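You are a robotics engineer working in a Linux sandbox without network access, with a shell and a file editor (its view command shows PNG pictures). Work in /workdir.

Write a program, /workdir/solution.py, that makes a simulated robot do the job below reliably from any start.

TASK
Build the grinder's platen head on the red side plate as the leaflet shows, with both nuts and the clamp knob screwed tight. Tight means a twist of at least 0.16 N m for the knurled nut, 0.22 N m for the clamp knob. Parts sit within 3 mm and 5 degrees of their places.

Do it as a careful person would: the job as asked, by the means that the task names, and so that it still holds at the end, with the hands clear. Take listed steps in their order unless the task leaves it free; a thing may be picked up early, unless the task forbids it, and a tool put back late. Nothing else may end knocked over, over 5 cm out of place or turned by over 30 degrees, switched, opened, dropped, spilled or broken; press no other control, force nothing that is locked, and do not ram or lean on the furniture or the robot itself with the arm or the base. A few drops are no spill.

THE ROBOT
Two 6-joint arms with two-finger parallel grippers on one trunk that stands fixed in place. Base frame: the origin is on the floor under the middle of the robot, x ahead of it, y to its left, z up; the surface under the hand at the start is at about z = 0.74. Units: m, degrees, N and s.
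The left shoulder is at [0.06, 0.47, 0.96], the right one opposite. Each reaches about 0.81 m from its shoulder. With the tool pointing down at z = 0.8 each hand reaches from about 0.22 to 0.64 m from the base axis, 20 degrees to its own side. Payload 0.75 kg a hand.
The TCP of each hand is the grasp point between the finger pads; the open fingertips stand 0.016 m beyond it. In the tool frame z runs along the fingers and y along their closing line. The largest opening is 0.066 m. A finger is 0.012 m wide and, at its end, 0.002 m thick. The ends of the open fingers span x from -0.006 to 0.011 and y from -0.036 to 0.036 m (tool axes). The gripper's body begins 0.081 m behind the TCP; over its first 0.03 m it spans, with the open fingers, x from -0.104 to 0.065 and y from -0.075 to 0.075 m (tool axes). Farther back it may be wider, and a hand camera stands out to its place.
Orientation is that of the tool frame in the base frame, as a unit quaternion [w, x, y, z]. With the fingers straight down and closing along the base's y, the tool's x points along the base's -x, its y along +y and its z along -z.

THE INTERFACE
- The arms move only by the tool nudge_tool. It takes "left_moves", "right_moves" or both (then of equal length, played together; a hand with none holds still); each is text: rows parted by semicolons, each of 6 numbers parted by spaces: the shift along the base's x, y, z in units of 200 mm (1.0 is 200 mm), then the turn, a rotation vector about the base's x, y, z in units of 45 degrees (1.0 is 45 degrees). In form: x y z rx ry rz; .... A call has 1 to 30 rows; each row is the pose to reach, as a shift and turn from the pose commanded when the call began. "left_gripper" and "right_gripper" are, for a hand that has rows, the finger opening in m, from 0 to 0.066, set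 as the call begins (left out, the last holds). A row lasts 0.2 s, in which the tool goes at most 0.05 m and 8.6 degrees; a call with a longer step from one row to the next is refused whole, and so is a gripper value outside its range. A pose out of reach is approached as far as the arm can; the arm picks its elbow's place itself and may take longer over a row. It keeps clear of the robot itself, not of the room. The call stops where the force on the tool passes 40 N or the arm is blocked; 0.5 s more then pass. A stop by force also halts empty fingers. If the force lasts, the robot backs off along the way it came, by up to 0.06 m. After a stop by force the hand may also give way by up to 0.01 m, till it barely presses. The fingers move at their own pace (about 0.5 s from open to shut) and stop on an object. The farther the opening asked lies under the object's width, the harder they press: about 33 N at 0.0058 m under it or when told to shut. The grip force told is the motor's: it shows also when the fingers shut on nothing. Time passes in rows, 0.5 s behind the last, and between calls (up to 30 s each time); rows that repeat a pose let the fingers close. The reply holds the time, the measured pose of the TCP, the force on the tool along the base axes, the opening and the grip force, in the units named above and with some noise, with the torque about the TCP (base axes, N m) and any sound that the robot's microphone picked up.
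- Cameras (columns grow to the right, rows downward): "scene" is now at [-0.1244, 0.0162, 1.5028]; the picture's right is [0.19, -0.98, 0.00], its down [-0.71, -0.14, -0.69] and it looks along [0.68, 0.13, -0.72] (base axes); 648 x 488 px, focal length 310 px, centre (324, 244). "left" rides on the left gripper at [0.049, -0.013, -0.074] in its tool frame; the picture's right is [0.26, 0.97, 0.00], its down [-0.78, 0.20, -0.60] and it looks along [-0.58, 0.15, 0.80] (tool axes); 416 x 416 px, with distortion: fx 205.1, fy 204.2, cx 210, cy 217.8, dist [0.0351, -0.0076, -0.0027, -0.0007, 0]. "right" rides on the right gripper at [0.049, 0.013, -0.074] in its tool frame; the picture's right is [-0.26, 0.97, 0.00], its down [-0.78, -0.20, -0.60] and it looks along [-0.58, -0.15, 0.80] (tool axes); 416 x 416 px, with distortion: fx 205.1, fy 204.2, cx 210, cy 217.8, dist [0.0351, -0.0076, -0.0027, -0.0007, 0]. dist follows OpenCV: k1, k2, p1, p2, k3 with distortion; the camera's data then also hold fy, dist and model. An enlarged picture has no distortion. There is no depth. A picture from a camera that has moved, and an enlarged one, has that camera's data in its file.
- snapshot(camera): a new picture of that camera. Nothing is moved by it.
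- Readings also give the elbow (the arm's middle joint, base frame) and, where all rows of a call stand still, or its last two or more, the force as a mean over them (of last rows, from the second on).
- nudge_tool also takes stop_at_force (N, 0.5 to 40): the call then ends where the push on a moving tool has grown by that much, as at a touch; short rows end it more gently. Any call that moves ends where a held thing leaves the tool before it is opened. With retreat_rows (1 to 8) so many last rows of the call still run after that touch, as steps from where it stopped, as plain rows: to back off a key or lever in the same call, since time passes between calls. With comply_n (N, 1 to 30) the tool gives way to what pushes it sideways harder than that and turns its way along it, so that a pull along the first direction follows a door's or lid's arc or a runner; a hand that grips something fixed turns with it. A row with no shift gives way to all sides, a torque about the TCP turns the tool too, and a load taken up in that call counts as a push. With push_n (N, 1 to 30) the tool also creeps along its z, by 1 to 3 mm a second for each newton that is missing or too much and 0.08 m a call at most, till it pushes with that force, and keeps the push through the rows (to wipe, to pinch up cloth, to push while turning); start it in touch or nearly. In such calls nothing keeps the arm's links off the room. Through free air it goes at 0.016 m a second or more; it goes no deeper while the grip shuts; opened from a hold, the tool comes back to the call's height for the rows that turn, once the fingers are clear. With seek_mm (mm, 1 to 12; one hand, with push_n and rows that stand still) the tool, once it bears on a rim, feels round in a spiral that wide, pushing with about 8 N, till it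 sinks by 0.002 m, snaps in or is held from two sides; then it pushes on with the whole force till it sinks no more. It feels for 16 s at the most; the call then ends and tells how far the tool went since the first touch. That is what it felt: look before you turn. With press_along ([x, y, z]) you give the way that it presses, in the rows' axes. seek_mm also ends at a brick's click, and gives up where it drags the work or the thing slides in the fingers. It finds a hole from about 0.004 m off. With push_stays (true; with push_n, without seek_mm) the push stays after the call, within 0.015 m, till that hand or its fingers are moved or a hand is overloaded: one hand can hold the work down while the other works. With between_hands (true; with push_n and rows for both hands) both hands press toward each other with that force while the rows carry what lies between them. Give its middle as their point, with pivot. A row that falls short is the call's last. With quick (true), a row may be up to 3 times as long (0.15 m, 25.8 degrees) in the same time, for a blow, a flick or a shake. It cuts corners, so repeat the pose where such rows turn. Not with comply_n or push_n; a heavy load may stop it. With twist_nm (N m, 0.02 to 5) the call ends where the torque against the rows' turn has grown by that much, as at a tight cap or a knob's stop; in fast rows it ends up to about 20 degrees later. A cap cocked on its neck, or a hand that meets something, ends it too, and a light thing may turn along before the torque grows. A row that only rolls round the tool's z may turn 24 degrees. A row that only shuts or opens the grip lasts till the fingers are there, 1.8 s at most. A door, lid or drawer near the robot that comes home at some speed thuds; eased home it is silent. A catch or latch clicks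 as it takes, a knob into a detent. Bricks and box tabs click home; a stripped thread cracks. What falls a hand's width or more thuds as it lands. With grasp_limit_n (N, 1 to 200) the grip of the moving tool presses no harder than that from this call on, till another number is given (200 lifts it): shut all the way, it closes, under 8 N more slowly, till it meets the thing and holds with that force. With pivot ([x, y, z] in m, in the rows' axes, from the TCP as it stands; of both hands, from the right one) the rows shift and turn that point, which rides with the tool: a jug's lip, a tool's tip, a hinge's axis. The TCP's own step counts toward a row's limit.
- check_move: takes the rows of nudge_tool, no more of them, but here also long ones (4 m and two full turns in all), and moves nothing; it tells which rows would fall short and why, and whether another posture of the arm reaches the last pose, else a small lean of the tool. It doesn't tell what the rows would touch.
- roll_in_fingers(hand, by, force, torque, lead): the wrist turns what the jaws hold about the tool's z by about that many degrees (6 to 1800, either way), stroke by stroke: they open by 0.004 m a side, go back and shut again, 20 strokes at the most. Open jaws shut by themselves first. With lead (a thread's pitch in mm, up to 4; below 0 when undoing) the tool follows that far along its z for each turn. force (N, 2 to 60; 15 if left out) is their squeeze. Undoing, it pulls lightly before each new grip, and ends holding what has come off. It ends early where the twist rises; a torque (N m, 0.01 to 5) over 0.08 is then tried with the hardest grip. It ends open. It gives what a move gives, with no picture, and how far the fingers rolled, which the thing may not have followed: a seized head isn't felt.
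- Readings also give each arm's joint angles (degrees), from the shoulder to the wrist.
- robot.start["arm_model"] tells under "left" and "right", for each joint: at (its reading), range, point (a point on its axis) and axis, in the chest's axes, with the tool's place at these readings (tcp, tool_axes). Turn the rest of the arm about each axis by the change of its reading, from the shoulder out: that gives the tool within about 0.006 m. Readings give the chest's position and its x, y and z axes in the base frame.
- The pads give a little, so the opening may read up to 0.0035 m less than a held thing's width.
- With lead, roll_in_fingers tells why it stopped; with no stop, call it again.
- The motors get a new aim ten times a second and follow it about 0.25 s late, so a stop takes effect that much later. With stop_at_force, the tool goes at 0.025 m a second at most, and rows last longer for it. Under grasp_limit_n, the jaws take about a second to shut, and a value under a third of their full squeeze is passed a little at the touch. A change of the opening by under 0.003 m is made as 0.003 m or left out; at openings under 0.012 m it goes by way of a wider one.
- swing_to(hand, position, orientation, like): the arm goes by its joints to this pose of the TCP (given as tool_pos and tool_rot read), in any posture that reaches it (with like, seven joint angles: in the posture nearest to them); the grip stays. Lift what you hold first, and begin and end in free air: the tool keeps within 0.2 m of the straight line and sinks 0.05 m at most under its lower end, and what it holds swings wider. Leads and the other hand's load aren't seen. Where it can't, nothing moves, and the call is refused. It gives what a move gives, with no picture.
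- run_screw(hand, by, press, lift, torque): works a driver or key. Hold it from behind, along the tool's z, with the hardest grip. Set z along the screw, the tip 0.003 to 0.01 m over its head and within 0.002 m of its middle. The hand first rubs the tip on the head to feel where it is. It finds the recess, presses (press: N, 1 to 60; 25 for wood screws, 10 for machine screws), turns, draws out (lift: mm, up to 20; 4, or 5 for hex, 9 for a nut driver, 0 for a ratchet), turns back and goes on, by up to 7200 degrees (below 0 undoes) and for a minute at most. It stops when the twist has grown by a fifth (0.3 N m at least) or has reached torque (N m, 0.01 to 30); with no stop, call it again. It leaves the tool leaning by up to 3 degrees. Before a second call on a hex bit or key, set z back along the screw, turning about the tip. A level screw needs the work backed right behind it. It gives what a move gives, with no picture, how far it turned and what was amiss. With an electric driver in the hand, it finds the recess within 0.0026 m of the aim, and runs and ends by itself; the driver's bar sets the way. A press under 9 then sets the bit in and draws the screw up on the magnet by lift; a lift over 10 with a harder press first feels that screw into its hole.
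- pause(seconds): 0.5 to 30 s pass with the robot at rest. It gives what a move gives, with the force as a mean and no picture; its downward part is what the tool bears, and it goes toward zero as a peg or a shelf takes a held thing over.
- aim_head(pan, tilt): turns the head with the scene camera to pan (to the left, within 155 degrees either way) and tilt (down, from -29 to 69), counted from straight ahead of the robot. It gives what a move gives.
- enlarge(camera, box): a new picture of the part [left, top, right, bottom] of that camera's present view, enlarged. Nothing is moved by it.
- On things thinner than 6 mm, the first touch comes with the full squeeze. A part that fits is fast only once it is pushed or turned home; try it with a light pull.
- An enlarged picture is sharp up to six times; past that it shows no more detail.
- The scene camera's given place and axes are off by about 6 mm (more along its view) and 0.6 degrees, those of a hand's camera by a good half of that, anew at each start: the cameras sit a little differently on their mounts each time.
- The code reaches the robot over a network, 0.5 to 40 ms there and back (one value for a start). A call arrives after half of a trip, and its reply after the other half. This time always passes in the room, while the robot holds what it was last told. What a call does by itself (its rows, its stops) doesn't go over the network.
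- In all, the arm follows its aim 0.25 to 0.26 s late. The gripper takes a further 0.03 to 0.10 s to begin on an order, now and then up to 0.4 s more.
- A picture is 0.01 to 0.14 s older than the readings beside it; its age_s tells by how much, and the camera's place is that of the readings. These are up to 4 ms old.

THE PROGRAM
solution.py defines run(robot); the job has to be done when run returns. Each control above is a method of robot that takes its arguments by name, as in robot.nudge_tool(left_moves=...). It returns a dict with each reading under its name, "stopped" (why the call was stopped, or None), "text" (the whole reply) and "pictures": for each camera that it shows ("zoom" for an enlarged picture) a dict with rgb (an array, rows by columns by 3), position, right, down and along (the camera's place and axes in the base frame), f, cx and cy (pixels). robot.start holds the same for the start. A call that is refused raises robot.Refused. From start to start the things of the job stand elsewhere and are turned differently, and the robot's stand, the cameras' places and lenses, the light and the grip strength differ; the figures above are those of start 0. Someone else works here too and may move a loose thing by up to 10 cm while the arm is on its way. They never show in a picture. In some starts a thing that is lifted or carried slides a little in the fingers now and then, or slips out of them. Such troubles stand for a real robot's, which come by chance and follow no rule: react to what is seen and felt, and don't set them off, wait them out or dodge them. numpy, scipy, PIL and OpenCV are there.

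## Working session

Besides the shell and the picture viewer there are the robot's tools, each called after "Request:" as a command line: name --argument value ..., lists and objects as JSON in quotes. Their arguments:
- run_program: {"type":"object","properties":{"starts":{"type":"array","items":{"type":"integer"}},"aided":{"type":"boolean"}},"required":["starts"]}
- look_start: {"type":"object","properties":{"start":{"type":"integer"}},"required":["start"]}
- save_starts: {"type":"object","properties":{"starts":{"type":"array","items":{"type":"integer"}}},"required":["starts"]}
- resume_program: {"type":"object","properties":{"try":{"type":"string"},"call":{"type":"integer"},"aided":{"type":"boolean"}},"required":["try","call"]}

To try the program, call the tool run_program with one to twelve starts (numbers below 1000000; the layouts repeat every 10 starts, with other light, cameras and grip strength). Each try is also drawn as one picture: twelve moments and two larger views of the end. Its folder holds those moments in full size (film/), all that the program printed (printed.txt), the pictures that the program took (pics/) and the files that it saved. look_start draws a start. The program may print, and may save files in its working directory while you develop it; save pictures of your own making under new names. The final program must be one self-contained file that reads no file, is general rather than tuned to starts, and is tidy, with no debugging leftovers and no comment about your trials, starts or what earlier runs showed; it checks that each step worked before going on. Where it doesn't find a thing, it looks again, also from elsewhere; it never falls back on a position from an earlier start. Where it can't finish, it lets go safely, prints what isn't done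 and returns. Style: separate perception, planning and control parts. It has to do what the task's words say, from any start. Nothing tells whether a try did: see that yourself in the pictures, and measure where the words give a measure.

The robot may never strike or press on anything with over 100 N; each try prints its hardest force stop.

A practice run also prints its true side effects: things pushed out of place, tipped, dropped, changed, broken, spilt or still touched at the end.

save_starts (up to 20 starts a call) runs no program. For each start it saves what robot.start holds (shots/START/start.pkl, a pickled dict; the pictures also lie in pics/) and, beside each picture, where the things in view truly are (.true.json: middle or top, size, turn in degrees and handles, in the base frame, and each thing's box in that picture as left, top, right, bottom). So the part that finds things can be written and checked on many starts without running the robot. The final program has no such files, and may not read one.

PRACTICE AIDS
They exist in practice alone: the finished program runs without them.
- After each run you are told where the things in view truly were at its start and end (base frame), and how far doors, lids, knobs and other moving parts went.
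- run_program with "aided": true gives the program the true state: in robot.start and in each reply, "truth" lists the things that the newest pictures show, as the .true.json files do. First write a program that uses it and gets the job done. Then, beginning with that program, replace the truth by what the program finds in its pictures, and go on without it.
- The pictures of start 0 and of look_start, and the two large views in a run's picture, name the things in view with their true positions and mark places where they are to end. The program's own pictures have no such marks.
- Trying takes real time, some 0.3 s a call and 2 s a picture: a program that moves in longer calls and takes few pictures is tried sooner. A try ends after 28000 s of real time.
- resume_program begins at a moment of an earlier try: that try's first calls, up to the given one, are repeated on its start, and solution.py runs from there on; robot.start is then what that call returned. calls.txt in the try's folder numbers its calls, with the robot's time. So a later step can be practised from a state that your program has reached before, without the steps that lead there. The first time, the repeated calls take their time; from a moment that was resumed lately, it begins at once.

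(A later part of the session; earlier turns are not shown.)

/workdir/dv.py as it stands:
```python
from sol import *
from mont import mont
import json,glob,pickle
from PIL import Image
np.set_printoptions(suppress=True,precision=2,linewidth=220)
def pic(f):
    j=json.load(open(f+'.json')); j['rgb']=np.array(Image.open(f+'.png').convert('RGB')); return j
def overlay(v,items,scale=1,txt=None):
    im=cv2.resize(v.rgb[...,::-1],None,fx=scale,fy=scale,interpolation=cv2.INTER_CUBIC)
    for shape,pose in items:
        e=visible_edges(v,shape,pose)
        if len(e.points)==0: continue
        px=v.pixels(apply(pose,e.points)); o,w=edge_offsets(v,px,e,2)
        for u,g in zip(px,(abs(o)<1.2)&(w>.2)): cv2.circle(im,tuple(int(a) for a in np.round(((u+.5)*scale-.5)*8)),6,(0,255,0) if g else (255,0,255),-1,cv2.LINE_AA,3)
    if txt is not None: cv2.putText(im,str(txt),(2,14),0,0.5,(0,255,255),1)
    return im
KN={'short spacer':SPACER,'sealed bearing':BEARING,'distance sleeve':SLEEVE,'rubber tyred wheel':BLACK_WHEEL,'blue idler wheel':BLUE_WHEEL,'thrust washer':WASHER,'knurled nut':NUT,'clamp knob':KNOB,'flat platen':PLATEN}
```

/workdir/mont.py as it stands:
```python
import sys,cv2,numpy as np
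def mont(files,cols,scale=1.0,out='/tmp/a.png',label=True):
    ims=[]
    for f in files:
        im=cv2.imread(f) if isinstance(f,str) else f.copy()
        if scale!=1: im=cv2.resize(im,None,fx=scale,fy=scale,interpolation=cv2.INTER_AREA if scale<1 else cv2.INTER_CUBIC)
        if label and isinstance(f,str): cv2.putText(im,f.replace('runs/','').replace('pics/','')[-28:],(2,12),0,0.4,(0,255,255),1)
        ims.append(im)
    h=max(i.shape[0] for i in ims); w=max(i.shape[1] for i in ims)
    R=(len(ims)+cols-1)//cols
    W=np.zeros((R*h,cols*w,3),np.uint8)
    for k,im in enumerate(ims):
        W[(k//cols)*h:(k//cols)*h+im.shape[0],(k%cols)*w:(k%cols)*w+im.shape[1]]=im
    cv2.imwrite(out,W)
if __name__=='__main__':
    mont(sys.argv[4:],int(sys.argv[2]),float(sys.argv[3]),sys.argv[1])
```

```bash
cd /workdir; cat > an16.py <<'EOF'
import sys,glob,re
ok=bad=0
for f in sorted(glob.glob('runs/%s_*/log.txt'%sys.argv[1])):
    print('==',f[5:17]); cur=None; tr=[]; nc=0
    for l in open(f):
        p=l.split(None,1)
        if len(p)<2 or not p[0].isdigit(): continue
        c,t=int(p[0]),p[1].strip()
        if t.startswith('DROP'): cur=[c,re.sub(r'\s+',' ',t[5:])]; tr=[]; nc=0
        elif t.startswith('CARRY'): nc+=1
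        elif t.startswith('TROUBLE') and 'injected' not in t: tr.append(t[8:48])
        elif t.startswith(('RESULT','PLAIN')):
            good='FAILED' not in t
            if cur or tr:
                ok+=good; bad+=not good
                if tr or not good or '-a' in sys.argv: print(' ','ok ' if good else 'BAD',cur and cur[0],'-',c,cur and cur[1],'carries',nc,tr[:9])
            cur=None; tr=[]
print(ok,bad)
EOF
python3 an16.py 029 | cut -c1-420
```

```text
== 029_start410
  BAD 897 - 1270 nut cut 4 of 24 at [ 381.3 -171.6 836.0] carries 6 ['the nut does not go on', 'the nut is not held properly', 'the nut is not found', 'the nut is not held properly', 'the nut is not held properly', 'the nut is not where it was']
  BAD 1288 - 1381 nut cut 12 of 20 at [ 427.4 -140.4 893.8] carries 2 ['the nut is not where it was', 'the nut is not where it was', 'no hand gets at the nut', 'no hand gets at the nut', 'no hand gets at the nut', 'no hand gets at the nut', 'no hand gets at the nut']
  ok  None - 1454 None carries 4 ['the right hand was stopped: stopped in r']
  ok  1467 - 1596 clamp knob cut 9 of 20 at [529.6 179.9 872.9] carries 3 ['the clamp knob is not held properly']
== 029_start411
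== 029_start412
  ok  None - 182 None carries 4 ['the spacer is not held properly']
  BAD 517 - 691 blue wheel cut 19 of 25 at [ 543.4 -189.1 890.0] carries 0 ['the blue wheel is not found', 'the blue wheel is not found']
== 029_start413
  BAD 747 - 1597 nut cut 14 of 22 at [484.5 25.4 895.1] carries 7 ['the nut does not go on', 'the nut does not go on', 'the nut does not go on', 'the nut does not go on', 'the nut does not go on', 'the nut does not go on', 'the nut does not go on']
  BAD 1609 - 2403 nut cut 3 of 18 at [470.9 -47.7 816.4] carries 7 ['the nut does not go on', 'the nut does not go on', 'the nut does not go on', 'the nut does not go on', 'the nut does not go on', 'the nut does not go on', 'the nut does not go on']
== 029_start414
  ok  498 - 619 bearing cut 3 of 24 at [449.3 385.0 823.4] carries 3 ['the bearing is not seated']
  ok  865 - 935 platen cut 14 of 25 at [384.0 51.8 902.7] carries 2 ['the platen is not where it was']
  BAD 949 - 1082 clamp knob cut 20 of 25 at [493.8 104.7 903.9] carries 0 ['the clamp knob is not found', 'no hand gets at the clamp knob', 'no hand gets at the clamp knob', 'no hand gets at the clamp knob', 'no hand gets at the clamp knob', 'no hand gets at the clamp knob', 'no hand gets at the clamp knob']
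== 029_start415
== 029_start416
== 029_start417
  BAD 919 - 975 platen cut 12 of 31 at [533.0 -48.5 909.2] carries 1 ['the platen is not where it was', 'no hand gets at the platen', 'no hand gets at the platen', 'no hand gets at the platen', 'no hand gets at the platen', 'no hand gets at the platen', 'no hand gets at the platen']
== 029_start418
  BAD 848 - 995 platen cut 5 of 31 at [ 605.6 -109.6 864.9] carries 1 ['the platen is not found', 'the platen is not where it was', 'the platen is not found']
== 029_start419
  ok  None - 956 None carries 4 ['the right hand was stopped: stopped in r']
  BAD 967 - 1089 clamp knob cut 9 of 16 at [594.7 211.5 845.0] carries 0 ['the clamp knob is not found', 'the clamp knob is not found']
72 9
```

```bash
cd /workdir && awk '$1>=745 && $1<=870' runs/029_start413/log.txt | grep -vE "lower|wiggle" | cut -c1-190 | head -70; echo; awk '$1>=1605 && $1<=1700' runs/029_start413/log.txt | grep -vE "lower|wiggle" | cut -c1-190 | head -40
```

```text
746  look nut 0.98 tint 1.00 [0.9 0.1 0.4] [-0.0 -0.3 -0.0]
746    truth [1.1 0.5 0.1] tilt 0 mine 0.33 at [0.449, -0.097, 0.787]
747 DROP nut cut 14 of 22 at [484.5  25.4 895.1]
751 LANDED nut [([0.478, -0.043, 0.764], 0, -118.0), ([0.43, 0.074, 0.747], 180, -124.0)]
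751 TROUBLE injected
765  hint 0.95 [423.4  74.7 740.9] 0.00
767   close [(0.76, [419, 79, 753], 0), (0.74, [421, 77, 751], 2), (0.73, [419, 79, 754], 0)]
771   second [(0.89, [423, 74, 748], 0)]
771    truth [ 0.6 -0.1 -0.9] tilt 180 mine 0.00 at [0.43, 0.074, 0.747]
771 CARRY nut left cost 5.00 tilt 8.00 8.00 from [422.9  74.4 740.9] 0.00 to [483.5 190.3 869.5] 0.00 36.51 stroke 140.00
776  look nut 0.90 tint 1.00 [ 1.6  0.7 -1.3] [-0.0 -0.0 -0.0]
778  look nut 0.98 tint 1.00 [-0.3 -0.3 -0.1] [-0.0 -0.0  0.0]
782  at grasp [-0.4  0.6  0.1]
783  gripped 28.50 32.50 [0.4 0.0 0.6]
785  look nut 0.97 tint 1.00 [ 0.3 -0.1  0.6] [-0.3 -0.0  0.0]
785    truth [0.5 0.0 0.4] tilt 180 mine 0.26 at [0.431, 0.075, 0.77]
788  fix 0.91 624 [-0.0 -0.5  0.1] [ 0.1 -0.0  0.0]
789  look nut 0.95 tint 1.00 [-0.0  0.1 -0.1] [0.2 0.2 0.0]
789    truth [-0.6  0.8  0.2] tilt 179 mine 0.62 at [0.491, 0.193, 0.903]
796  at entry [ 0.2 -0.2 -0.7]
796    truth [-0.2  0.2 -2.0] tilt 180 mine 0.09 at [0.49, 0.19, 0.887]
802   pull 140.00 [-0.9  0.7  9.9] [0.06, 0.06, 0.06]
802  RETRY
805  fix 0.88 693 [ 0.0 -0.0 -0.2] [-0.1 -0.1  0.0]
806  look nut 0.99 tint 1.00 [-0.0  0.2 -1.7] [0.0 0.1 0.0]
806    truth [-0.1  0.9  0.5] tilt 179 mine 0.89 at [0.487, 0.192, 0.903]
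811  at entry [-0.1  0.3  0.4]
811    truth [-0.0  0.7 -0.1] tilt 180 mine 0.12 at [0.49, 0.191, 0.89]
817   pull 140.00 [-0.6  0.6  9.3] [0.05, 0.09, 0.04]
817  RETRY
820  fix 0.89 716 [ 0.1 -0.3  0.0] [-0.0 -0.1 -0.1]
821  look nut 0.99 tint 1.00 [ 0.0  0.0 -0.0] [0.0 0.0 0.0]
821    truth [-1.0  1.7  0.4] tilt 179 mine 0.03 at [0.489, 0.191, 0.904]
829  at entry [-0.3  0.5 -0.6]
829    truth [ 0.4  0.5 -0.1] tilt 180 mine 0.16 at [0.489, 0.191, 0.889]
835   pull 140.00 [-0.3  0.4  8.7] [0.06, 0.05, 0.02]
835  RETRY
838  fix 0.87 672 [-0.1  0.0  0.1] [-0.0  0.0  0.1]
839  look nut 0.99 tint 1.00 [ 0.0  0.1 -0.0] [ 0.1 -0.0  0.0]
839    truth [-0.4  0.4  0.4] tilt 180 mine 0.47 at [0.488, 0.192, 0.904]
845  at entry [-0.2 -0.1  0.2]
845    truth [-0.4  0.1  0.1] tilt 180 mine 0.27 at [0.49, 0.191, 0.89]
851   pull 140.00 [-0.4  0.2 11.3] [0.04, 0.03, 0.05]
851  RETRY
854  fix 0.87 696 [-0.1 -0.0 -0.3] [ 0.1  0.0 -0.1]
855  look nut 0.99 tint 1.00 [ 0.0  0.0 -0.0] [ 0.0 -0.0 -0.0]
855    truth [-0.1  0.3  0.4] tilt 179 mine 0.51 at [0.488, 0.191, 0.906]
859  at entry [ 0.1 -0.1  0.8]
859    truth [0.3 0.1 0.5] tilt 180 mine 0.24 at [0.491, 0.189, 0.891]
865   pull 140.00 [-0.3  0.0 10.2] [0.06, 0.05, 0.04]
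865  RETRY
866 TROUBLE the nut does not go on

1605  at grasp [ 1.0 -0.1  0.9]
1606  gripped 29.00 33.30 [1.9 0.3 1.9]
1608  look nut 0.94 tint 1.00 [ 1.4 -0.6 -0.2] [ 0.2 -0.0 -0.0]
1608    truth [0.7 0.3 0.4] tilt 1 mine 0.38 at [0.478, -0.046, 0.783]
1609 DROP nut cut 3 of 18 at [470.9 -47.7 816.4]
1613 LANDED nut [([0.475, -0.086, 0.756], 180, 109.0), ([0.431, 0.067, 0.747], 180, -139.0)]
1613 TROUBLE injected
1627  hint 0.98 [411.8  66.1 757.0] 0.00
1629   close [(0.86, [424, 67, 747], 0), (0.85, [424, 67, 747], 0), (0.74, [419, 71, 754], 0)]
1633   second [(0.91, [423, 67, 748], 0)]
1633    truth [ 1.3 -0.2 -0.7] tilt 180 mine 0.00 at [0.431, 0.067, 0.747]
1633 CARRY nut left cost 33.88 tilt 29.00 29.00 from [423.2  67.5 740.7] 0.00 to [483.4  10.3 869.5] 0.00 -7.41 stroke 80.00
1638  look nut 0.99 tint 1.00 [ 0.8 -0.7 -0.8] [-0.0 -0.0 -0.0]
1644  look nut 0.99 tint 1.00 [ 0.1  0.3 -0.2] [-0.0 -0.0 -0.0]
1649  at grasp [ 0.7  0.2 -0.2]
1650  gripped 28.60 32.90 [ 0.5  0.2 -0.1]
1652  look nut 0.86 tint 1.00 [0.2 0.6 0.4] [ 0.2 -0.3 -0.0]
1652    truth [0.2 0.2 0.3] tilt 180 mine 0.37 at [0.43, 0.069, 0.771]
1655  fix 0.83 738 [-0.5  0.1  0.1] [0.1 0.0 0.1]
1656  look nut 0.99 tint 1.00 [-0.1 -0.0  0.0] [-0.0 -0.0 -0.0]
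1656    truth [0.4 0.3 0.6] tilt 180 mine 0.29 at [0.49, 0.011, 0.904]
1664  at entry [ 0.0 -0.1  0.5]
1664    truth [ 0.0  0.1 -0.3] tilt 180 mine 0.22 at [0.49, 0.01, 0.89]
1669   pull 80.00 [-1.1  0.7  8.5] [0.04, 0.08, 0.02]
1669  RETRY
1672  fix 0.79 562 [ 0.0 -0.0  0.2] [-0.3  0.1 -0.0]
1673  look nut 0.97 tint 1.00 [-0.0  0.2 -0.0] [-0.2  0.1  0.0]
1673    truth [0.4 0.3 0.4] tilt 179 mine 0.63 at [0.489, 0.012, 0.903]
1677  at entry [-0.4  0.0 -0.7]
1677    truth [ 0.5 -0.0  0.0] tilt 180 mine 0.22 at [0.49, 0.01, 0.889]
1682   pull 80.00 [ 0.3 -0.2 10.8] [0.06, 0.05, 0.09]
1682  RETRY
1685  fix 0.80 600 [ 0.1 -0.0 -0.2] [-0.0  0.0 -0.0]
1686  look nut 0.95 tint 1.00 [-0.0  0.2 -0.1] [0.0 0.0 0.0]
1686    truth [0.4 0.3 0.4] tilt 179 mine 0.64 at [0.491, 0.01, 0.904]
1696  at entry [-0.5  0.2  0.1]
1696    truth [-0.3 -0.2  0.2] tilt 179 mine 0.41 at [0.488, 0.01, 0.89]
```

```bash
cd /workdir && grep -hE "LANDED nut|RESULT.*nut" runs/029_*/log.txt | cut -c1-200; awk '$1>=895 && $1<=1381' runs/029_start410/log.txt | grep -E "DROP|LANDED|CARRY|TROUBLE|second|truth|gripped|hint|pull|LEFT" | cut -c1-170 | head -100
```

```text
901 LANDED nut [([0.318, -0.348, 0.747], 180, 50.0), ([0.386, -0.16, 0.764], 0, -92.0)]
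1270 RESULT FAILED nut the nut is not where it was
1292 LANDED nut [([0.281, -0.002, 0.747], 180, 64.0), ([0.432, -0.127, 0.756], 0, -78.0)]
1381 RESULT FAILED nut no hand gets at the nut
746 LANDED nut [([0.46, -0.136, 0.764], 0, -110.0)]
790 RESULT ok nut
751 LANDED nut [([0.478, -0.043, 0.764], 0, -118.0), ([0.43, 0.074, 0.747], 180, -124.0)]
1597 RESULT FAILED nut the nut does not go on
1613 LANDED nut [([0.475, -0.086, 0.756], 180, 109.0), ([0.431, 0.067, 0.747], 180, -139.0)]
2403 RESULT FAILED nut the nut does not go on
691 LANDED nut [([0.417, -0.058, 0.764], 0, -107.0), ([0.399, -0.118, 0.764], 0, -107.0)]
748 RESULT ok nut
764 LANDED nut [([0.447, -0.042, 0.756], 0, -117.0)]
830 RESULT ok nut
770 LANDED nut [([0.407, -0.05, 0.764], 0, -105.0), ([0.392, -0.111, 0.764], 0, -104.0)]
826 RESULT ok nut
810 LANDED nut [([0.436, -0.049, 0.764], 0, -71.0), ([0.455, -0.109, 0.764], 0, -71.0)]
873 RESULT ok nut
776 LANDED nut [([0.42, -0.125, 0.764], 0, -79.0)]
836 RESULT ok nut
806 LANDED nut [([0.49, 0.19, 0.885], 0, 156.0), ([0.449, -0.052, 0.756], 0, -47.0)]
864 RESULT ok nut
896    truth [ 1.9  1.0 -1.8] tilt 0 mine 0.69 at [0.387, -0.161, 0.791]
897 DROP nut cut 4 of 24 at [ 381.3 -171.6  836.0]
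901 LANDED nut [([0.318, -0.348, 0.747], 180, 50.0), ([0.386, -0.16, 0.764], 0, -92.0)]
901 TROUBLE injected
916  hint 0.71 [ 464.4 -107.5  869.5] 89.94
920   second [(0.51, [482, -119, 882], 31)]
920    truth [ -99.7  -52.2 -118.4] tilt 0 mine 31.70 at [0.386, -0.16, 0.764]
920  hint 0.66 [464.6 -87.6 875.7] 0.00
926   second [(0.51, [479, -102, 882], 83)]
926    truth [ -96.1  -69.5 -118.1] tilt 0 mine 83.18 at [0.386, -0.16, 0.764]
928  hint 0.87 [ 380.1 -173.9  761.1] 0.00
933   second [(0.96, [382, -175, 764], 0)]
933    truth [0.7 3.3 0.0] tilt 0 mine 0.00 at [0.386, -0.16, 0.764]
933 CARRY nut right cost 1.48 tilt 10.00 10.00 from [ 310.0 -360.0  740.0] 0.00 to [280.0 -10.0 740.0] 0.00 34.44 stroke 0.00
941  gripped 29.20 23.60 [0.2 0.1 0.5]
943    truth [ 0.7  1.0 -1.0] tilt 180 mine 0.52 at [0.317, -0.348, 0.772]
945    truth [-1.1  1.2  2.7] tilt 180 mine 0.28 at [0.28, 0.002, 0.765]
949 CARRY nut left cost 11.37 tilt 22.00 22.00 from [280.0 -10.0 740.0] 0.00 to [486.7  78.6 869.5] 0.00 7.46 stroke 100.00
960  gripped 29.20 22.80 [ 0.4 -0.7  0.0]
962    truth [ 2.1  1.0 -0.1] tilt 180 mine 0.99 at [0.278, 0.002, 0.771]
967    truth [-0.2  0.7 -0.1] tilt 179 mine 0.18 at [0.488, 0.091, 0.902]
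972    truth [-0.6  0.2 -0.5] tilt 180 mine 0.41 at [0.489, 0.09, 0.89]
977   pull 100.00 [-1.0 -0.0  8.8] [0.07, 0.04, 0.04]
981    truth [0.2 0.6 0.3] tilt 179 mine 0.41 at [0.488, 0.091, 0.905]
985    truth [-0.3  0.7  0.1] tilt 180 mine 0.26 at [0.49, 0.091, 0.889]
990   pull 100.00 [-0.9  0.2  7.8] [0.04, 0.09, 0.02]
994    truth [-1.3  1.5 -0.1] tilt 179 mine 0.17 at [0.488, 0.091, 0.902]
1002    truth [-0.6  1.0 -0.3] tilt 180 mine 0.06 at [0.488, 0.091, 0.889]
1007   pull 100.00 [0.1 0.1 8.7] [0.0, 0.08, 0.06]
1011    truth [-0.2 -0.4  0.6] tilt 180 mine 0.19 at [0.488, 0.09, 0.904]
1024    truth [-0.9  0.4 -0.5] tilt 180 mine 0.12 at [0.49, 0.092, 0.889]
1029   pull 100.00 [-0.2  0.2  7.9] [0.08, 0.05, 0.06]
1033    truth [0.4 0.3 0.3] tilt 180 mine 0.35 at [0.489, 0.091, 0.904]
1048    truth [-0.2  0.8  0.1] tilt 179 mine 0.43 at [0.49, 0.09, 0.89]
1053   pull 100.00 [-0.1  0.3  9.1] [0.08, 0.01, 0.06]
1054 TROUBLE the nut does not go on
1073  hint 0.78 [470.3 -98.1 866.7] 0.00
1077   second [(0.54, [454, -91, 890], 47)]
1077    truth [ -71.4  -80.8 -126.3] tilt 0 mine 47.97 at [0.386, -0.16, 0.764]
1077  hint 0.77 [476.1  78.2 867.3] 0.00
1081   second [(0.36, [455, 103, 899], 83)]
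1081    truth [-177.9 -113.0 -152.2] tilt 180 mine 83.68 at [0.28, 0.001, 0.747]
1083  hint 0.88 [276.9 -12.6 740.2] 0.00
1089   second [(0.96, [275, -10, 748], 0)]
1089    truth [ 2.0  0.1 -0.9] tilt 180 mine 0.00 at [0.28, 0.001, 0.747]
1089 CARRY nut left cost 15.81 tilt 22.00 22.00 from [274.7 -10.5 740.9] 0.00 to [486.7  78.6 869.5] 0.00 7.46 stroke 100.00
1095  gripped 28.80 22.90 [-0.3  0.2  0.5]
1097    truth [ 1.4 -0.0 -0.4] tilt 179 mine 1.26 at [0.276, 0.004, 0.768]
1099 TROUBLE the nut is not held properly
1115  hint 0.76 [476.1  78.2 867.4] 0.00
1119   second [(0.53, [485, 88, 875], 45)]
1119    truth [-207.7 -101.8 -128.1] tilt 180 mine 45.29 at [0.281, -0.002, 0.747]
1119  hint 0.75 [470.3 -98.1 866.8] 0.00
1124   second [(0.36, [504, -114, 883], 39)]
1124    truth [-121.6  -57.0 -119.0] tilt 0 mine 39.48 at [0.386, -0.16, 0.764]
1127  hint 0.69 [383.5 -57.1 755.0] 51.27
1136   second [(0.4, [424, -85, 757], 77)]
1136    truth [-40.9 -86.6   6.8] tilt 0 mine 77.72 at [0.386, -0.16, 0.764]
1136  hint 0.58 [332.5 -83.4 753.9] 45.54
1143   second [(0.4, [349, -127, 773], 65)]
1143    truth [ 33.3 -43.9  -9.4] tilt 0 mine 65.28 at [0.386, -0.16, 0.764]
1147  hint 0.73 [425.1 -58.4 880.9] 38.04
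1152   second [(0.53, [482, -102, 872], 31)]
1152    truth [ -99.0  -69.1 -108.3] tilt 0 mine 31.28 at [0.386, -0.16, 0.764]
1152  hint 0.74 [460.7 -83.2 870.5] 45.93
1156   second [(0.51, [493, -117, 882], 0)]
1156    truth [-110.7  -54.2 -118.1] tilt 0 mine 0.00 at [0.386, -0.16, 0.764]
1159  hint 0.78 [464.7 -74.6 876.0] 68.64
1164   second [(0.47, [485, -105, 876], 28)]
1164    truth [-101.8  -65.9 -111.8] tilt 0 mine 28.12 at [0.386, -0.16, 0.764]
1164  hint 0.74 [445.2 -62.0 751.1] 52.22
1169   second [(0.45, [465, -100, 764], 25)]
1169    truth [-82.2 -71.8  -0.3] tilt 0 mine 25.55 at [0.386, -0.16, 0.764]
1173 TROUBLE the nut is not found
1184  hint 0.77 [476.1  78.2 867.3] 0.00
1188   second [(0.48, [484, 94, 877], 99)]
1188    truth [-206.0 -107.5 -130.0] tilt 180 mine 99.36 at [0.281, -0.002, 0.747]
1188  hint 0.69 [473.7 -89.7 866.5] 0.00
1194   second [(0.6, [493, -110, 878], 30)]
1194    truth [-109.8  -61.4 -114.0] tilt 0 mine 30.80 at [0.386, -0.16, 0.764]
1194 CARRY nut right cost 14.74 tilt 36.00 5.27 from [ 489.6 -112.1  872.0] 30.80 to [370.0 130.0 740.0] 0.00 62.68 stroke 0.00
1206  gripped 22.40 22.90 [ 2.2 -2.1 -0.2]
1206 TROUBLE the nut is not held properly
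1220  hint 0.72 [474.4 -89.3 866.4] 0.00
1224   second [(0.75, [486, -107, 880], 31)]
1224    truth [-103.5  -64.8 -116.3] tilt 0 mine 31.39 at [0.386, -0.16, 0.764]
1224 CARRY nut right cost 17.34 tilt 36.00 4.61 from [ 482.5 -106.8  874.3] 31.39 to [370.0 130.0 740.0] 0.00 62.68 stroke 0.00
1233  gripped 22.00 22.60 [ 1.4 -2.4 -0.1]
1233 TROUBLE the nut is not held properly
1247  hint 0.78 [476.1  78.2 867.4] 0.00
1252   second [(0.5, [490, 93, 884], 90)]
1252    truth [-212.2 -106.2 -136.9] tilt 180 mine 90.50 at [0.281, -0.002, 0.747]
1252  hint 0.68 [473.0 -93.5 873.7] 51.35
1258   second [(0.52, [473, -110, 875], 74)]
1258    truth [ -90.4  -61.8 -111.1] tilt 0 mine 74.97 at [0.386, -0.16, 0.764]
1262  hint 0.83 [527.5  52.0 801.4] 17.03
1267   second [(0.68, [565, 47, 837], 71)]
1267    truth [-182.0 -218.5  -73.3] tilt 0 mine 71.69 at [0.386, -0.16, 0.764]
1267 CARRY nut left cost 18.14 tilt 90.00 21.93 from [571.3  47.2 839.5] 108.31 to [366.3 135.9 755.0] 90.00 -57.64 stroke 0.00
1269 TROUBLE the nut is not where it was
```

```bash
cd /workdir && P=runs/029_start413; python3 mont.py /tmp/m.png 4 0.9 $P/v0746_part.jpg $(ls $P/v074[0-4]_part.jpg | head -1) $P/v0778_part.jpg $P/v0785_part.jpg; ls $P/pics | awk -F_ '$1+0>=300 && $1+0<=303' | head; ls $P/v073*_part.jpg $P/v074*
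```

```text
302_zoom.json
302_zoom.png
runs/029_start413/v0731_part.jpg
runs/029_start413/v0736_part.jpg
runs/029_start413/v0738_part.jpg
runs/029_start413/v0741_part.jpg
runs/029_start413/v0746_part.jpg
```

View /tmp/m.png

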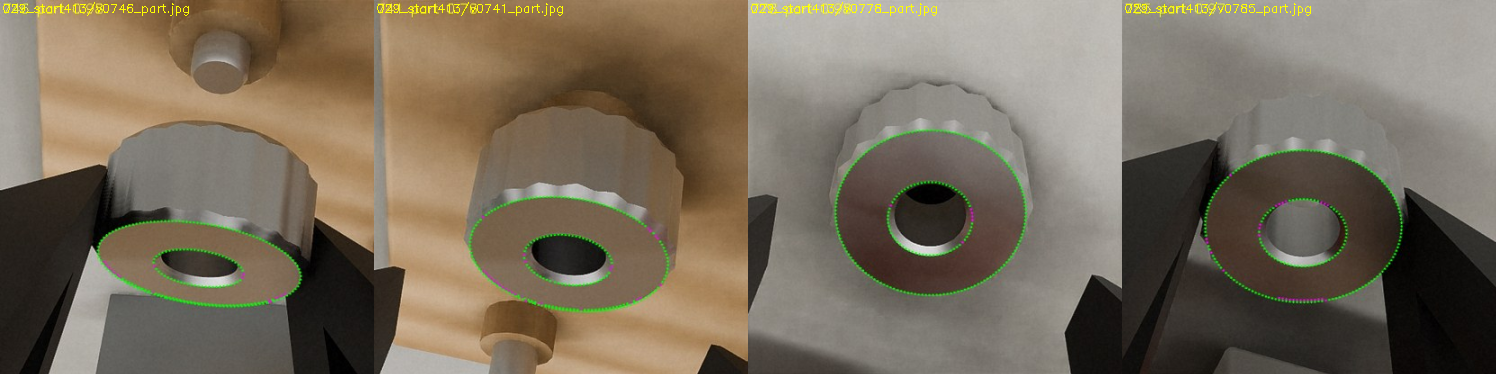

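```bash
cd /workdir && grep -hE "(DROP|LANDED|LEFT|RESULT.*) (platen|clamp)" runs/029_*/log.txt | cut -c1-200; for s in 417 418 414 419; do ls runs/029_start$s/v*_{close,second}.jpg | tail -4; done
```

```text
1454 RESULT ok platen
1467 DROP clamp knob cut 9 of 20 at [529.6 179.9 872.9]
1471 LANDED clamp knob [([0.522, 0.146, 0.754], 82, 136.0)]
1596 RESULT ok clamp knob
852 DROP clamp knob cut 3 of 26 at [485.8 155.2 818.7]
856 LANDED clamp knob [([0.471, 0.168, 0.8], 29, -68.0)]
922 RESULT ok clamp knob
869 DROP clamp knob cut 5 of 19 at [601.3 153.6 840.2]
873 LANDED clamp knob [([0.606, 0.167, 0.795], 0, -98.0)]
930 RESULT ok clamp knob
2416 DROP platen cut 22 of 32 at [318.1   1.2 896.6]
2420 LANDED platen [([0.315, 0.002, 0.772], 0, -90.0)]
2478 RESULT ok platen
2496 DROP clamp knob cut 3 of 22 at [530.0 280.8 822.1]
2500 LANDED clamp knob [([0.537, 0.281, 0.795], 0, -126.0)]
865 DROP platen cut 14 of 25 at [384.0  51.8 902.7]
869 LANDED platen [([0.414, 0.046, 0.772], 0, -89.0)]
935 RESULT ok platen
949 DROP clamp knob cut 20 of 25 at [493.8 104.7 903.9]
953 LANDED clamp knob [([0.494, 0.076, 0.813], 89, -156.0)]
1082 RESULT FAILED clamp knob no hand gets at the clamp knob
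1084 LEFT clamp knob [([0.494, 0.076, 0.813], 89, -156.0)]
872 DROP platen cut 2 of 31 at [ 590.4 -119.8  817.7]
876 LANDED platen [([0.596, -0.106, 0.772], 0, -87.0)]
947 RESULT ok platen
919 DROP platen cut 12 of 31 at [533.0 -48.5 909.2]
923 LANDED platen [([0.569, -0.197, 0.769], 90, -149.0)]
975 RESULT FAILED platen no hand gets at the platen
977 LEFT platen [([0.569, -0.197, 0.769], 90, -149.0)]
848 DROP platen cut 5 of 31 at [ 605.6 -109.6  864.9]
852 LANDED platen [([0.522, -0.122, 0.776], 74, -89.0)]
995 RESULT FAILED platen the platen is not found
997 LEFT platen [([0.522, -0.122, 0.776], 74, -89.0)]
956 RESULT ok platen
967 DROP clamp knob cut 9 of 16 at [594.7 211.5 845.0]
971 LANDED clamp knob [([0.573, 0.206, 0.778], 0, -83.0)]
1089 RESULT FAILED clamp knob the clamp knob is not found
1092 LEFT clamp knob [([0.573, 0.206, 0.778], 0, -83.0)]
runs/029_start417/v0967_close.jpg
runs/029_start417/v0969_second.jpg
runs/029_start417/v0973_close.jpg
runs/029_start417/v0975_second.jpg
runs/029_start418/v0982_close.jpg
runs/029_start418/v0985_second.jpg
runs/029_start418/v0990_close.jpg
runs/029_start418/v0992_close.jpg
runs/029_start414/v1074_close.jpg
runs/029_start414/v1076_second.jpg
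runs/029_start414/v1080_close.jpg
runs/029_start414/v1082_second.jpg
runs/029_start419/v1078_close.jpg
runs/029_start419/v1080_second.jpg
runs/029_start419/v1084_close.jpg
runs/029_start419/v1086_second.jpg
```

```bash
cd /workdir && python3 mont.py /tmp/m.png 4 0.9 runs/029_start417/v0967_close.jpg runs/029_start417/v0975_second.jpg runs/029_start418/v0982_close.jpg runs/029_start418/v0990_close.jpg runs/029_start414/v1074_close.jpg runs/029_start414/v1082_second.jpg $(ls runs/029_start419/v09[89]*_{close,second,wide}.jpg 2>/dev/null | head -2);  awk '$1>=965' runs/029_start419/log.txt | cut -c1-170 | head -50
```

```text
966  look clamp knob 0.88 tint 1.00 [ 0.0  0.4 -0.1] [ 0.2 -0.1 -0.0]
966    truth [0.1 0.1 0.4] tilt 1 mine 0.83 at [0.606, 0.279, 0.818]
967 DROP clamp knob cut 9 of 16 at [594.7 211.5 845.0]
968 TEXT heard: thud
971 LANDED clamp knob [([0.573, 0.206, 0.778], 0, -83.0)]
971 TROUBLE injected
985  hint 0.58 [518.3 252.9 873.6] 76.66
987   close [(0.54, [475, 211, 897], 60), (0.53, [546, 182, 880], 92), (0.52, [552, 178, 874], 94)]
989   second [(0.29, [493, 259, 904], 47)]
989    truth [ 102.6  -23.6 -105.2] tilt 0 mine 47.72 at [0.573, 0.206, 0.778]
989  hint 0.46 [459.8 233.6 888.4] 67.65
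992   close [(0.49, [445, 190, 896], 60), (0.49, [426, 186, 904], 73), (0.48, [438, 189, 904], 76)]
996   second [(0.27, [436, 180, 903], 73)]
996    truth [ 147.7    5.0 -116.5] tilt 0 mine 73.91 at [0.573, 0.206, 0.778]
1000   wide [(0.68, [696, 145, 753], 96), (0.63, [676, 179, 779], 75), (0.54, [679, 179, 773], 79)]
1000  hint 0.68 [631.5 167.5 760.3] 96.36
1002   close [(0.6, [681, 164, 755], 97), (0.59, [681, 165, 756], 96), (0.53, [683, 166, 757], 83)]
1004   second [(0.47, [685, 155, 761], 79)]
1004    truth [-60.3  60.0  22.8] tilt 0 mine 79.82 at [0.573, 0.206, 0.778]
1004  hint 0.63 [609.5 172.8 762.3] 75.79
1006   close [(0.54, [680, 148, 778], 67), (0.52, [681, 148, 774], 77), (0.49, [671, 148, 793], 46)]
1008   second [(0.48, [682, 158, 773], 69)]
1008    truth [-59.0  56.5  15.6] tilt 0 mine 69.77 at [0.573, 0.206, 0.778]
1010   wide [(0.97, [595, 213, 810], 0), (0.97, [595, 213, 809], 0), (0.97, [595, 213, 809], 0)]
1010  hint 0.97 [594.7 212.8 740.5] 0.00
1012   close [(0.49, [573, 193, 770], 87), (0.47, [573, 194, 770], 87), (0.44, [571, 196, 773], 68)]
1014   second [(0.45, [593, 221, 804], 94)]
1014    truth [ 16.9 -35.3 -28.7] tilt 0 mine 94.25 at [0.573, 0.206, 0.778]
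1014  hint 0.53 [600.5  92.4 807.4] 73.58
1017   close [(0.42, [603, 135, 802], 98), (0.36, [579, 186, 840], 58), (0.34, [561, 176, 862], 31)]
1020   second [(0.51, [591, 127, 832], 75)]
1020    truth [ -0.2 114.9 -46.4] tilt 0 mine 75.38 at [0.573, 0.206, 0.778]
1023   wide [(0.62, [834, 143, 770], 95), (0.62, [833, 144, 774], 65), (0.61, [833, 143, 770], 76)]
1023  hint 0.62 [902.0 154.4 776.8] 95.40
1025   close [(0.57, [810, 166, 787], 78), (0.52, [823, 170, 773], 67), (0.51, [820, 169, 772], 85)]
1027   second [(0.5, [827, 166, 772], 73)]
1027    truth [-259.4   34.9   14.8] tilt 0 mine 73.78 at [0.573, 0.206, 0.778]
1027  hint 0.55 [835.1 242.8 758.7] 81.20
1029   close [(0.58, [789, 306, 777], 81), (0.51, [799, 309, 769], 90), (0.49, [799, 309, 769], 91)]
1032   second [(0.42, [795, 315, 754], 82)]
1032    truth [-170.8  -97.3   28.2] tilt 0 mine 82.34 at [0.573, 0.206, 0.778]
1035  fix 0.88 413 [-0.8  0.2 -0.2] [0.1 0.1 0.0]
1036  on pin 0.02 [ 2.9 -1.1  5.0] 1.92
1036 TROUBLE the clamp knob is not found
1048  hint 0.56 [518.2 252.7 874.0] 76.51
1051   close [(0.48, [502, 169, 868], 86), (0.37, [503, 199, 897], 68), (0.36, [518, 204, 893], 65)]
1054   second [(0.29, [493, 179, 869], 85)]
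1054    truth [102.8  64.1 -88.5] tilt 0 mine 85.96 at [0.573, 0.206, 0.778]
1054  hint 0.50 [644.4  58.1 799.6] 63.65
1057   close [(0.52, [576, 7, 808], 94), (0.4, [579, -38, 871], 33), (0.39, [617, 51, 770], 91)]
```

View /tmp/m.png

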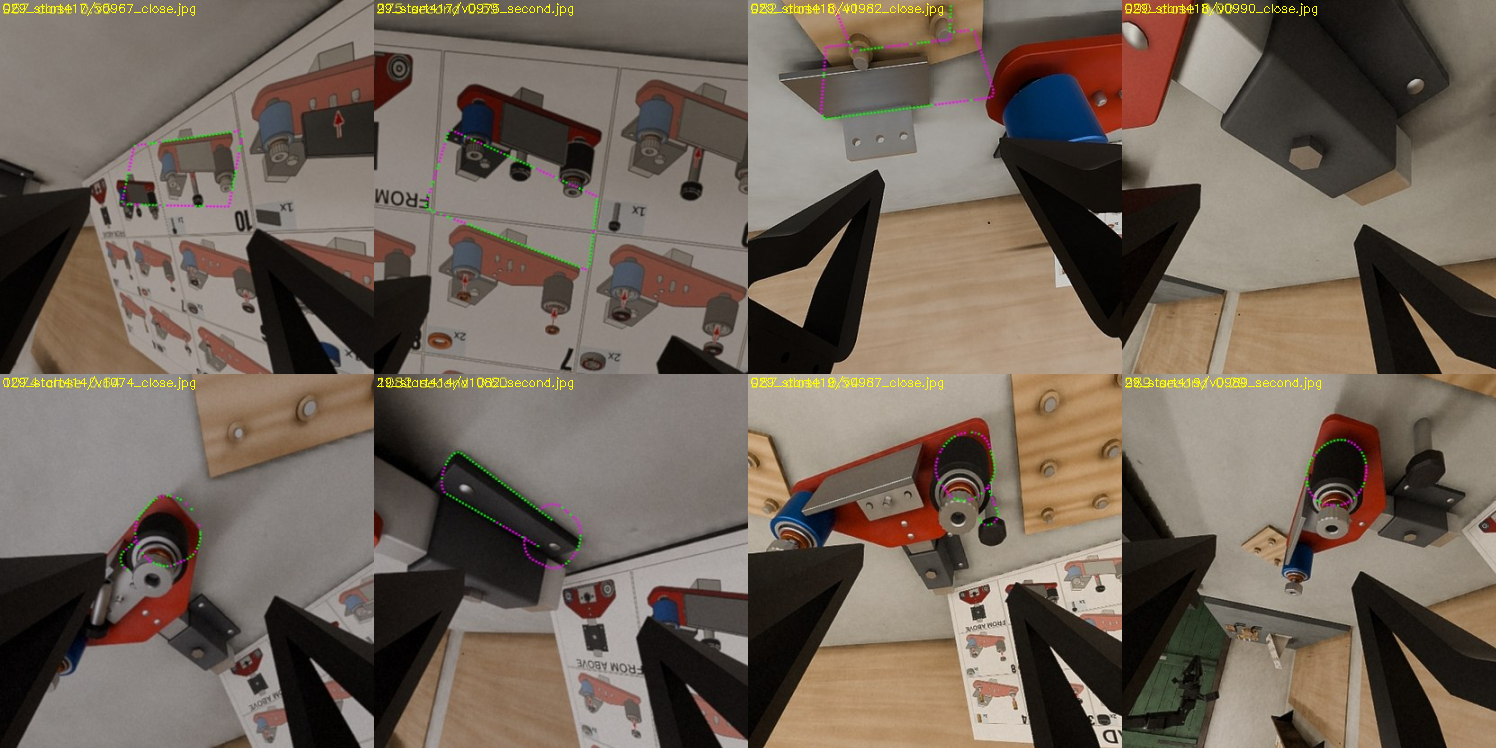

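```bash
cd /workdir && f(){ awk -v a=$2 -v b=$3 '$1>=a && $1<=b' runs/029_start$1/log.txt | grep -E "DROP|LANDED|CARRY|TROUBLE|STOPPED|second|truth|gripped|hint|pull|LEFT|look|RETRY" | cut -c1-160; echo; }; f 412 60 125 | head -40; f 419 864 905 | head -30; f 410 1089 1100; f 410 1471 1530 | head -30
```

```text
60  look spacer 1.00 tint 1.00 [-0.0 -0.1  0.1] [ 0.1 -0.1  0.0]
60    truth [ 1.0 -0.9 -1.3] tilt 0 mine 0.10 at [0.483, 0.183, 0.788]
64  look spacer 0.97 tint 1.00 [ 0.1 -0.1 -0.2] [-0.6 -0.2 -0.0]
64    truth [ 1.5 -0.9  0.7] tilt 0 mine 0.61 at [0.492, 0.088, 0.901]
72    truth [0.6 0.4 0.6] tilt 0 mine 0.21 at [0.49, 0.091, 0.889]
75  look spacer 1.00 tint 1.00 [-0.0  0.0  0.0] [0.1 0.1 0.0]
75    truth [-0.1 -0.3  0.2] tilt 0 mine 0.16 at [0.489, 0.091, 0.88]
87  look spacer 0.98 tint 1.00 [-0.2  0.4 -0.1] [ 0.0 -0.1 -0.0]
87    truth [0.2 0.0 0.0] tilt 0 mine 0.00 at [0.49, 0.09, 0.802]
87 CARRY spacer left cost 2.58 tilt 8.00 8.00 from [541.8 161.2 757.0] 0.00 to [280.0 -10.0 740.0] 0.00 -145.38 stroke 0.00
89  look spacer 0.99 tint 1.00 [0.1 0.7 0.0] [ 0.0 -0.0 -0.0]
91  look spacer 1.00 tint 1.00 [-0.0  0.2  0.1] [ 0.0 -0.0  0.0]
96  gripped 18.50 33.30 [ 0.7 -0.2  0.2]
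98  look spacer 0.98 tint 1.00 [ 0.1  0.1 -0.0] [ 0.1 -0.0 -0.0]
98    truth [ 0.8 -1.3 -0.5] tilt 0 mine 0.29 at [0.544, 0.175, 0.789]
99 STOPPED stopped in row 7 (left hand): the held thing left the tool; the commanded pose is now the measured one
100 TROUBLE the spacer is not held properly
115  hint 1.00 [565.0 183.9 740.0] 0.00
119   second [(0.95, [557, 183, 755], 0)]
119    truth [ 0.6 -1.2  0.4] tilt 0 mine 0.00 at [0.56, 0.196, 0.755]
119 CARRY spacer left cost 5.40 tilt 15.00 15.00 from [557.4 183.3 748.6] 0.00 to [280.0 -10.0 740.0] 0.00 -135.38 stroke 0.00
121  look spacer 1.00 tint 1.00 [-0.1 -0.6  0.5] [ 0.0 -0.0 -0.0]
123  look spacer 0.99 tint 1.00 [-0.4  0.1 -0.1] [ 0.0 -0.0  0.0]

864  look nut 0.96 tint 1.00 [0.4 0.4 0.4] [ 0.1 -0.1  0.0]
864    truth [ 0.5 -0.0 -0.2] tilt 0 mine 0.00 at [0.49, 0.01, 0.885]
864 CARRY platen right cost 6.50 tilt 30.00 30.73 from [668.4 -91.4 739.8] 0.00 to [340.0   0.0 740.0] 0.00 0.00 stroke 0.00
866  look platen 0.94 tint 1.00 [ 4.7 -0.8  1.6] [-0.0 -0.0 -0.1]
868  look platen 0.93 tint 1.00 [-0.1 -0.4 -0.6] [-0.0 -0.0  0.2]
871  gripped 5.80 26.80 [ 0.4  0.8 -0.2]
873  look platen 0.83 tint 1.00 [0.4 0.2 0.3] [-0.1 -0.4 -0.1]
873    truth [ 1.1  0.9 -0.4] tilt 7 mine 7.66 at [0.644, -0.093, 0.804]
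875 STOPPED stopped in row 5 (right hand): the force on the tool passed its limit at 40 N (the readings are from after the stop); the commanded pose is now the 
875 TROUBLE the right hand was stopped: stopped in row 5 (right hand): the force on the tool passed its limit at 40 N (the readings are from after the stop); th
897  hint 1.00 [679.9 -95.5 738.0] 0.00
901   second [(0.97, [646, -81, 772], 0)]
901    truth [0.4 1.1 0.2] tilt 0 mine 0.00 at [0.648, -0.097, 0.772]
901 CARRY platen right cost 16.00 tilt 40.00 40.00 from [678.9 -95.9 739.8] 0.00 to [340.0   0.0 740.0] 0.00 0.00 stroke 0.00
903  look platen 0.89 tint 1.00 [-1.0 -0.5  2.1] [-0.0 -0.0 -0.4]

1089   second [(0.96, [275, -10, 748], 0)]
1089    truth [ 2.0  0.1 -0.9] tilt 180 mine 0.00 at [0.28, 0.001, 0.747]
1089 CARRY nut left cost 15.81 tilt 22.00 22.00 from [274.7 -10.5 740.9] 0.00 to [486.7  78.6 869.5] 0.00 7.46 stroke 100.00
1091  look nut 1.00 tint 1.00 [ 0.3 -0.2  0.2] [-0.0  0.0  0.0]
1093  look nut 0.95 tint 1.00 [ 0.1 -0.4 -0.2] [-0.0  0.0 -0.0]
1095  gripped 28.80 22.90 [-0.3  0.2  0.5]
1097  look nut 1.00 tint 1.00 [-0.9 -0.2  0.7] [-0.4  0.4  0.0]
1097    truth [ 1.4 -0.0 -0.4] tilt 179 mine 1.26 at [0.276, 0.004, 0.768]
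1098 STOPPED stopped in row 4 (left hand): the held thing left the tool; the commanded pose is now the measured one
1099 TROUBLE the nut is not held properly

1471 LANDED clamp knob [([0.522, 0.146, 0.754], 82, 136.0)]
1471 TROUBLE injected
1484  hint 0.56 [524.5 108.6 746.3] 50.45
1488   second [(0.64, [496, 110, 755], 80)]
1488    truth [3.8 1.1 4.3] tilt 82 mine 80.58 at [0.522, 0.146, 0.754]
1488 CARRY clamp knob left cost 522.10 tilt 110.00 32.18 from [538.2 163.5 743.4] 80.58 to [431.1  98.0 757.0] 90.00 152.36 stroke 0.00
1490  look clamp knob 0.98 tint 1.00 [ 5.7 -0.8  2.4] [-1.4 -0.1 -5.4]
1498  look clamp knob 1.00 tint 1.00 [-0.1  0.3  0.4] [ 0.3 -0.3  0.1]
1514  gripped 33.20 22.70 [ 1.7  2.8 -0.5]
1516  look clamp knob 0.86 tint 1.00 [ 2.9  3.1 -0.1] [ 0.7 -0.7 -0.4]
1516    truth [ 0.7 -0.3  1.3] tilt 82 mine 81.05 at [0.521, 0.155, 0.769]
1518 STOPPED stopped in row 6 (left hand): the held thing left the tool; the commanded pose is now the measured one
1519 TROUBLE the clamp knob is not held properly
```

```bash
cd /workdir && for f in runs/02[489]_*/log.txt; do grep -A14 "CARRY platen right" $f | awk -v f=$f '/CARRY platen/{c=$0} /truth/&&!d{t=$0; d=1} /STOPPED/{s=$0} END{print substr(f,6,12), substr(c,18,60), "|", substr(t,30,22), "|", substr(s,1,70)}'; done
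```

```text
024_start300 right cost 14.82 tilt 20.00 21.14 from [ 662.7 -172.6  739.7 |  tilt 7 mine 7.15 at [ | 
024_start301  |  | 
024_start302 right cost 17.83 tilt 20.00 20.00 from [ 628.6 -198.2  739.9 |  tilt 0 mine 0.54 at [ | 
024_start303 left cost 0.44 tilt 10.00 10.00 from [310.0   0.0 740.0] 0.0 |  tilt 6 mine 6.50 at [ | 
024_start304 left cost 0.44 tilt 10.00 10.00 from [320.0  30.0 740.0] 0.0 |  tilt 21 mine 21.11 at | 
024_start305  |  | 
024_start306 left cost 0.44 tilt 10.00 10.00 from [320.0  40.0 740.0] 0.0 |  tilt 14 mine 14.32 at | 
024_start307 left cost 0.44 tilt 10.00 10.00 from [320.0  20.0 740.0] 0.0 |  tilt 21 mine 20.79 at | 
024_start308 left cost 0.44 tilt 10.00 10.00 from [330.0  30.0 740.0] 0.0 |  tilt 7 mine 7.43 at [ | 
024_start309  right cost 21.76 tilt 20.00 21.14 from [583.1 -64.6 751.2]  |  tilt 20 mine 20.70 at | 946 STOPPED stopped in row 5 (right hand): the held thing left the too
028_start400 right cost 14.37 tilt 20.00 21.14 from [ 657.9 -160.7  739.7 |  tilt 7 mine 7.52 at [ | 
028_start401 right cost 27.75 tilt 20.00 24.25 from [ 682.3 -168.1  739.9 |  tilt 14 mine 13.88 at | 
028_start402 right cost 17.93 tilt 20.00 20.00 from [ 613.5 -197.1  740.0 | lt 0 mine 0.33 at [0.6 | 
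028_start403 left cost 0.44 tilt 10.00 10.00 from [320.0   0.0 740.0] 0.0 |  tilt 8 mine 7.81 at [ | 
028_start404 left cost 0.44 tilt 10.00 10.00 from [320.0  20.0 740.0] 0.0 |  tilt 21 mine 20.78 at | 
028_start405  |  | 
028_start406 left cost 0.44 tilt 10.00 10.00 from [320.0  40.0 740.0] 0.0 | lt 14 mine 14.47 at [0 | 919 STOPPED stopped in row 5 (right hand): the force on the tool passe
028_start407 left cost 0.44 tilt 10.00 10.00 from [320.0   0.0 740.0] 0.0 |  tilt 14 mine 14.14 at | 
028_start408 left cost 0.44 tilt 10.00 10.00 from [320.0  30.0 740.0] 0.0 |  tilt 13 mine 13.20 at | 
028_start409  left cost 0.44 tilt 10.00 10.00 from [320.0   0.0 740.0] 0. | ] tilt 14 mine 14.25 a | 
029_start410  right cost 11.65 tilt 20.00 20.00 from [ 603.8 -200.5  741. | ] tilt 8 mine 7.75 at  | 1402 STOPPED stopped in row 8 (right hand): the held thing left the to
029_start411 right cost 125.86 tilt 20.00 24.25 from [ 676.6 -167.8  739. |  tilt 14 mine 14.34 at | 
029_start412 right cost 16.45 tilt 20.00 20.00 from [ 625.1 -212.6  740.1 |  tilt 0 mine 0.16 at [ | 
029_start413  right cost 5.56 tilt 20.00 21.14 from [ 627.2 -128.8  739.8 | ilt 7 mine 7.27 at [0. | 
029_start414 left cost 0.44 tilt 10.00 10.00 from [310.0  30.0 740.0] 0.0 | lt 21 mine 20.91 at [0 | 
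029_start415 right cost 133.00 tilt 20.00 28.68 from [ 711.0 -236.2  739. | lt 20 mine 20.47 at [0 | 
029_start416 left cost 0.44 tilt 10.00 10.00 from [310.0  30.0 740.0] 0.0 |  tilt 13 mine 13.65 at | 
029_start417 right cost 17.38 tilt 20.00 24.25 from [627.1 -79.2 740.0] 0 |  tilt 14 mine 13.96 at | 
029_start418 right cost 0.00 tilt 0.00 0.00 from [ 541.5 -119.5  759.0] 0 |  tilt 14 mine 14.52 at | 
029_start419 left cost 0.44 tilt 10.00 10.00 from [340.0   0.0 740.0] 0.0 |  tilt 7 mine 7.66 at [ | 875 STOPPED stopped in row 5 (right hand): the force on the tool passe
```

```bash
cd /workdir && python3 mont.py /tmp/m.png 4 0.9 runs/029_start419/v1010_wide.jpg runs/029_start419/v1012_close.jpg runs/029_start419/v1014_second.jpg runs/029_start410/v1224_second.jpg; cat dr2.py dr1.py | head -80
```

```text
from dr1 import *
import time,multiprocessing as mp
cv2.setNumThreads(1)
def view_of(d,screens=None):
    v=View(dict(rgb=d['rgb'],right=d['eye'][:3,0],down=d['eye'][:3,1],along=d['eye'][:3,2],position=d['eye'][:3,3],f=d['focal'],cx=d['centre'][0]+.5,cy=d['centre'][1]+.5),d['gains'])
    v.screens=list(d['screens']); return v
def setup(r):
    st=r['state']; st['bench'].pop('pegs',None); b=unpack_bench(st)
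    off=np.array([.49,.1*(b.plate[1,3]>.05),PLATE_TOP])-b.plate[:3,3]
    return b,off
def centre_of(kind,pose): return apply(pose,np.array([-0.0108*(kind is PLATEN),0,kind.height/2]))
def test(a):
    k,tag=a; r=rec(k); kind=KINDS[r['kind']]; m=r['me']; b,off=setup(r)
    D=[d for d in r['views'] if d['tag']==tag]
    if not D or not m: return None
    c=m['centre']-off; v=view_of(D[0]); t0=time.time()
    hand=v.screens[:4] if tag!='tile' else []
    v.screens=hand+[p for t in b.things if t.state!='lost' for p in t.solids]+PLATE.at(b.plate).solids
    S=sight_strays(v,kind,b,np.r_[c[:2],TABLE],{'close':.045,'tile':.25}.get(tag,.15),{'close':2}.get(tag,4))
    res=[(float(s.score),centre_of(kind,s.pose)-c,lean(s.pose)/DEG) for s in S]
    im=overlay(v,[(kind.shape,s.pose) for s in S[:1]]); im=cv2.resize(im,(300,300),interpolation=cv2.INTER_AREA)
    cv2.putText(im,'%s %.2f'%(k,res[0][0] if res else 0),(2,14),0,0.5,(0,255,255),1)
    return k,kind.name,m,res,time.time()-t0,im
def keys(hard):
    K=[]
    for f in sorted(glob.glob('runs/023_start*/drop*.pkl')):
        k=f[16:17]+'/'+f[-6:-4]; m=rec(k)['me']
        if m and (not hard or m['tilt']%180>5 or m['foot_top_z'][0]>.78 or (abs(m['foot_top_z'][0]-.757)>.003 and int(k[-1])%2)): K.append(k)
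    return K
if __name__=='__main__':
    tag=sys.argv[1]; K=sys.argv[2:] or keys(True)
    R=[x for x in mp.Pool(2).map(test,[(k,tag) for k in K],1) if x]
    bad=[];good=[];false=[]
    for k,n,m,res,dt,im in R:
        tt=min(m['tilt'],180-m['tilt']); tol=.008 if tag=='close' else .02
        ok=res and np.linalg.norm(res[0][1])<tol and (tag!='close' or abs(min(res[0][2],180-res[0][2])-tt)<8)
        false+=[(round(x[0],2),k,n[:5]) for x in res if np.linalg.norm(x[1])>.03]
        if ok: good.append((round(res[0][0],2),k,n[:5]))
        if not ok or res[0][0]<.6: bad.append(im); print(k,n,'t',m['tilt'],[('%.2f'%s,(e*1000).round().astype(int).tolist(),int(t)) for s,e,t in res[:2]])
    print(len(good),'of',len(R),'time',np.mean([x[4] for x in R]),'\nlowest',sorted(good)[:8],'\nfalse',sorted(false)[::-1][:6])
    if bad: sheet(bad[:20],5,'/tmp/a.jpg')
from dv import *
import sys
def rec(k): return pickle.load(open('runs/023_start20%s/drop%s.pkl'%tuple(k.split('/')),'rb'))
def sheet(ims,cols,f):
    while len(ims)%cols: ims.append(np.zeros_like(ims[0]))
    cv2.imwrite(f,np.vstack([np.hstack(ims[i:i+cols]) for i in range(0,len(ims),cols)]),[1,85])
if __name__=='__main__':
    ims=[]
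    for k in sys.argv[2:]:
        r=rec(k); v=[v for v in r['views'] if v['tag']==sys.argv[1]]
        im=cv2.resize(v[0]['rgb'][...,::-1],(270,270),interpolation=cv2.INTER_AREA) if v else np.zeros((270,270,3),np.uint8)
        cv2.putText(im,k,(2,14),0,0.5,(0,255,255),1); ims.append(im)
    sheet(ims,6,'/tmp/a.jpg')
```

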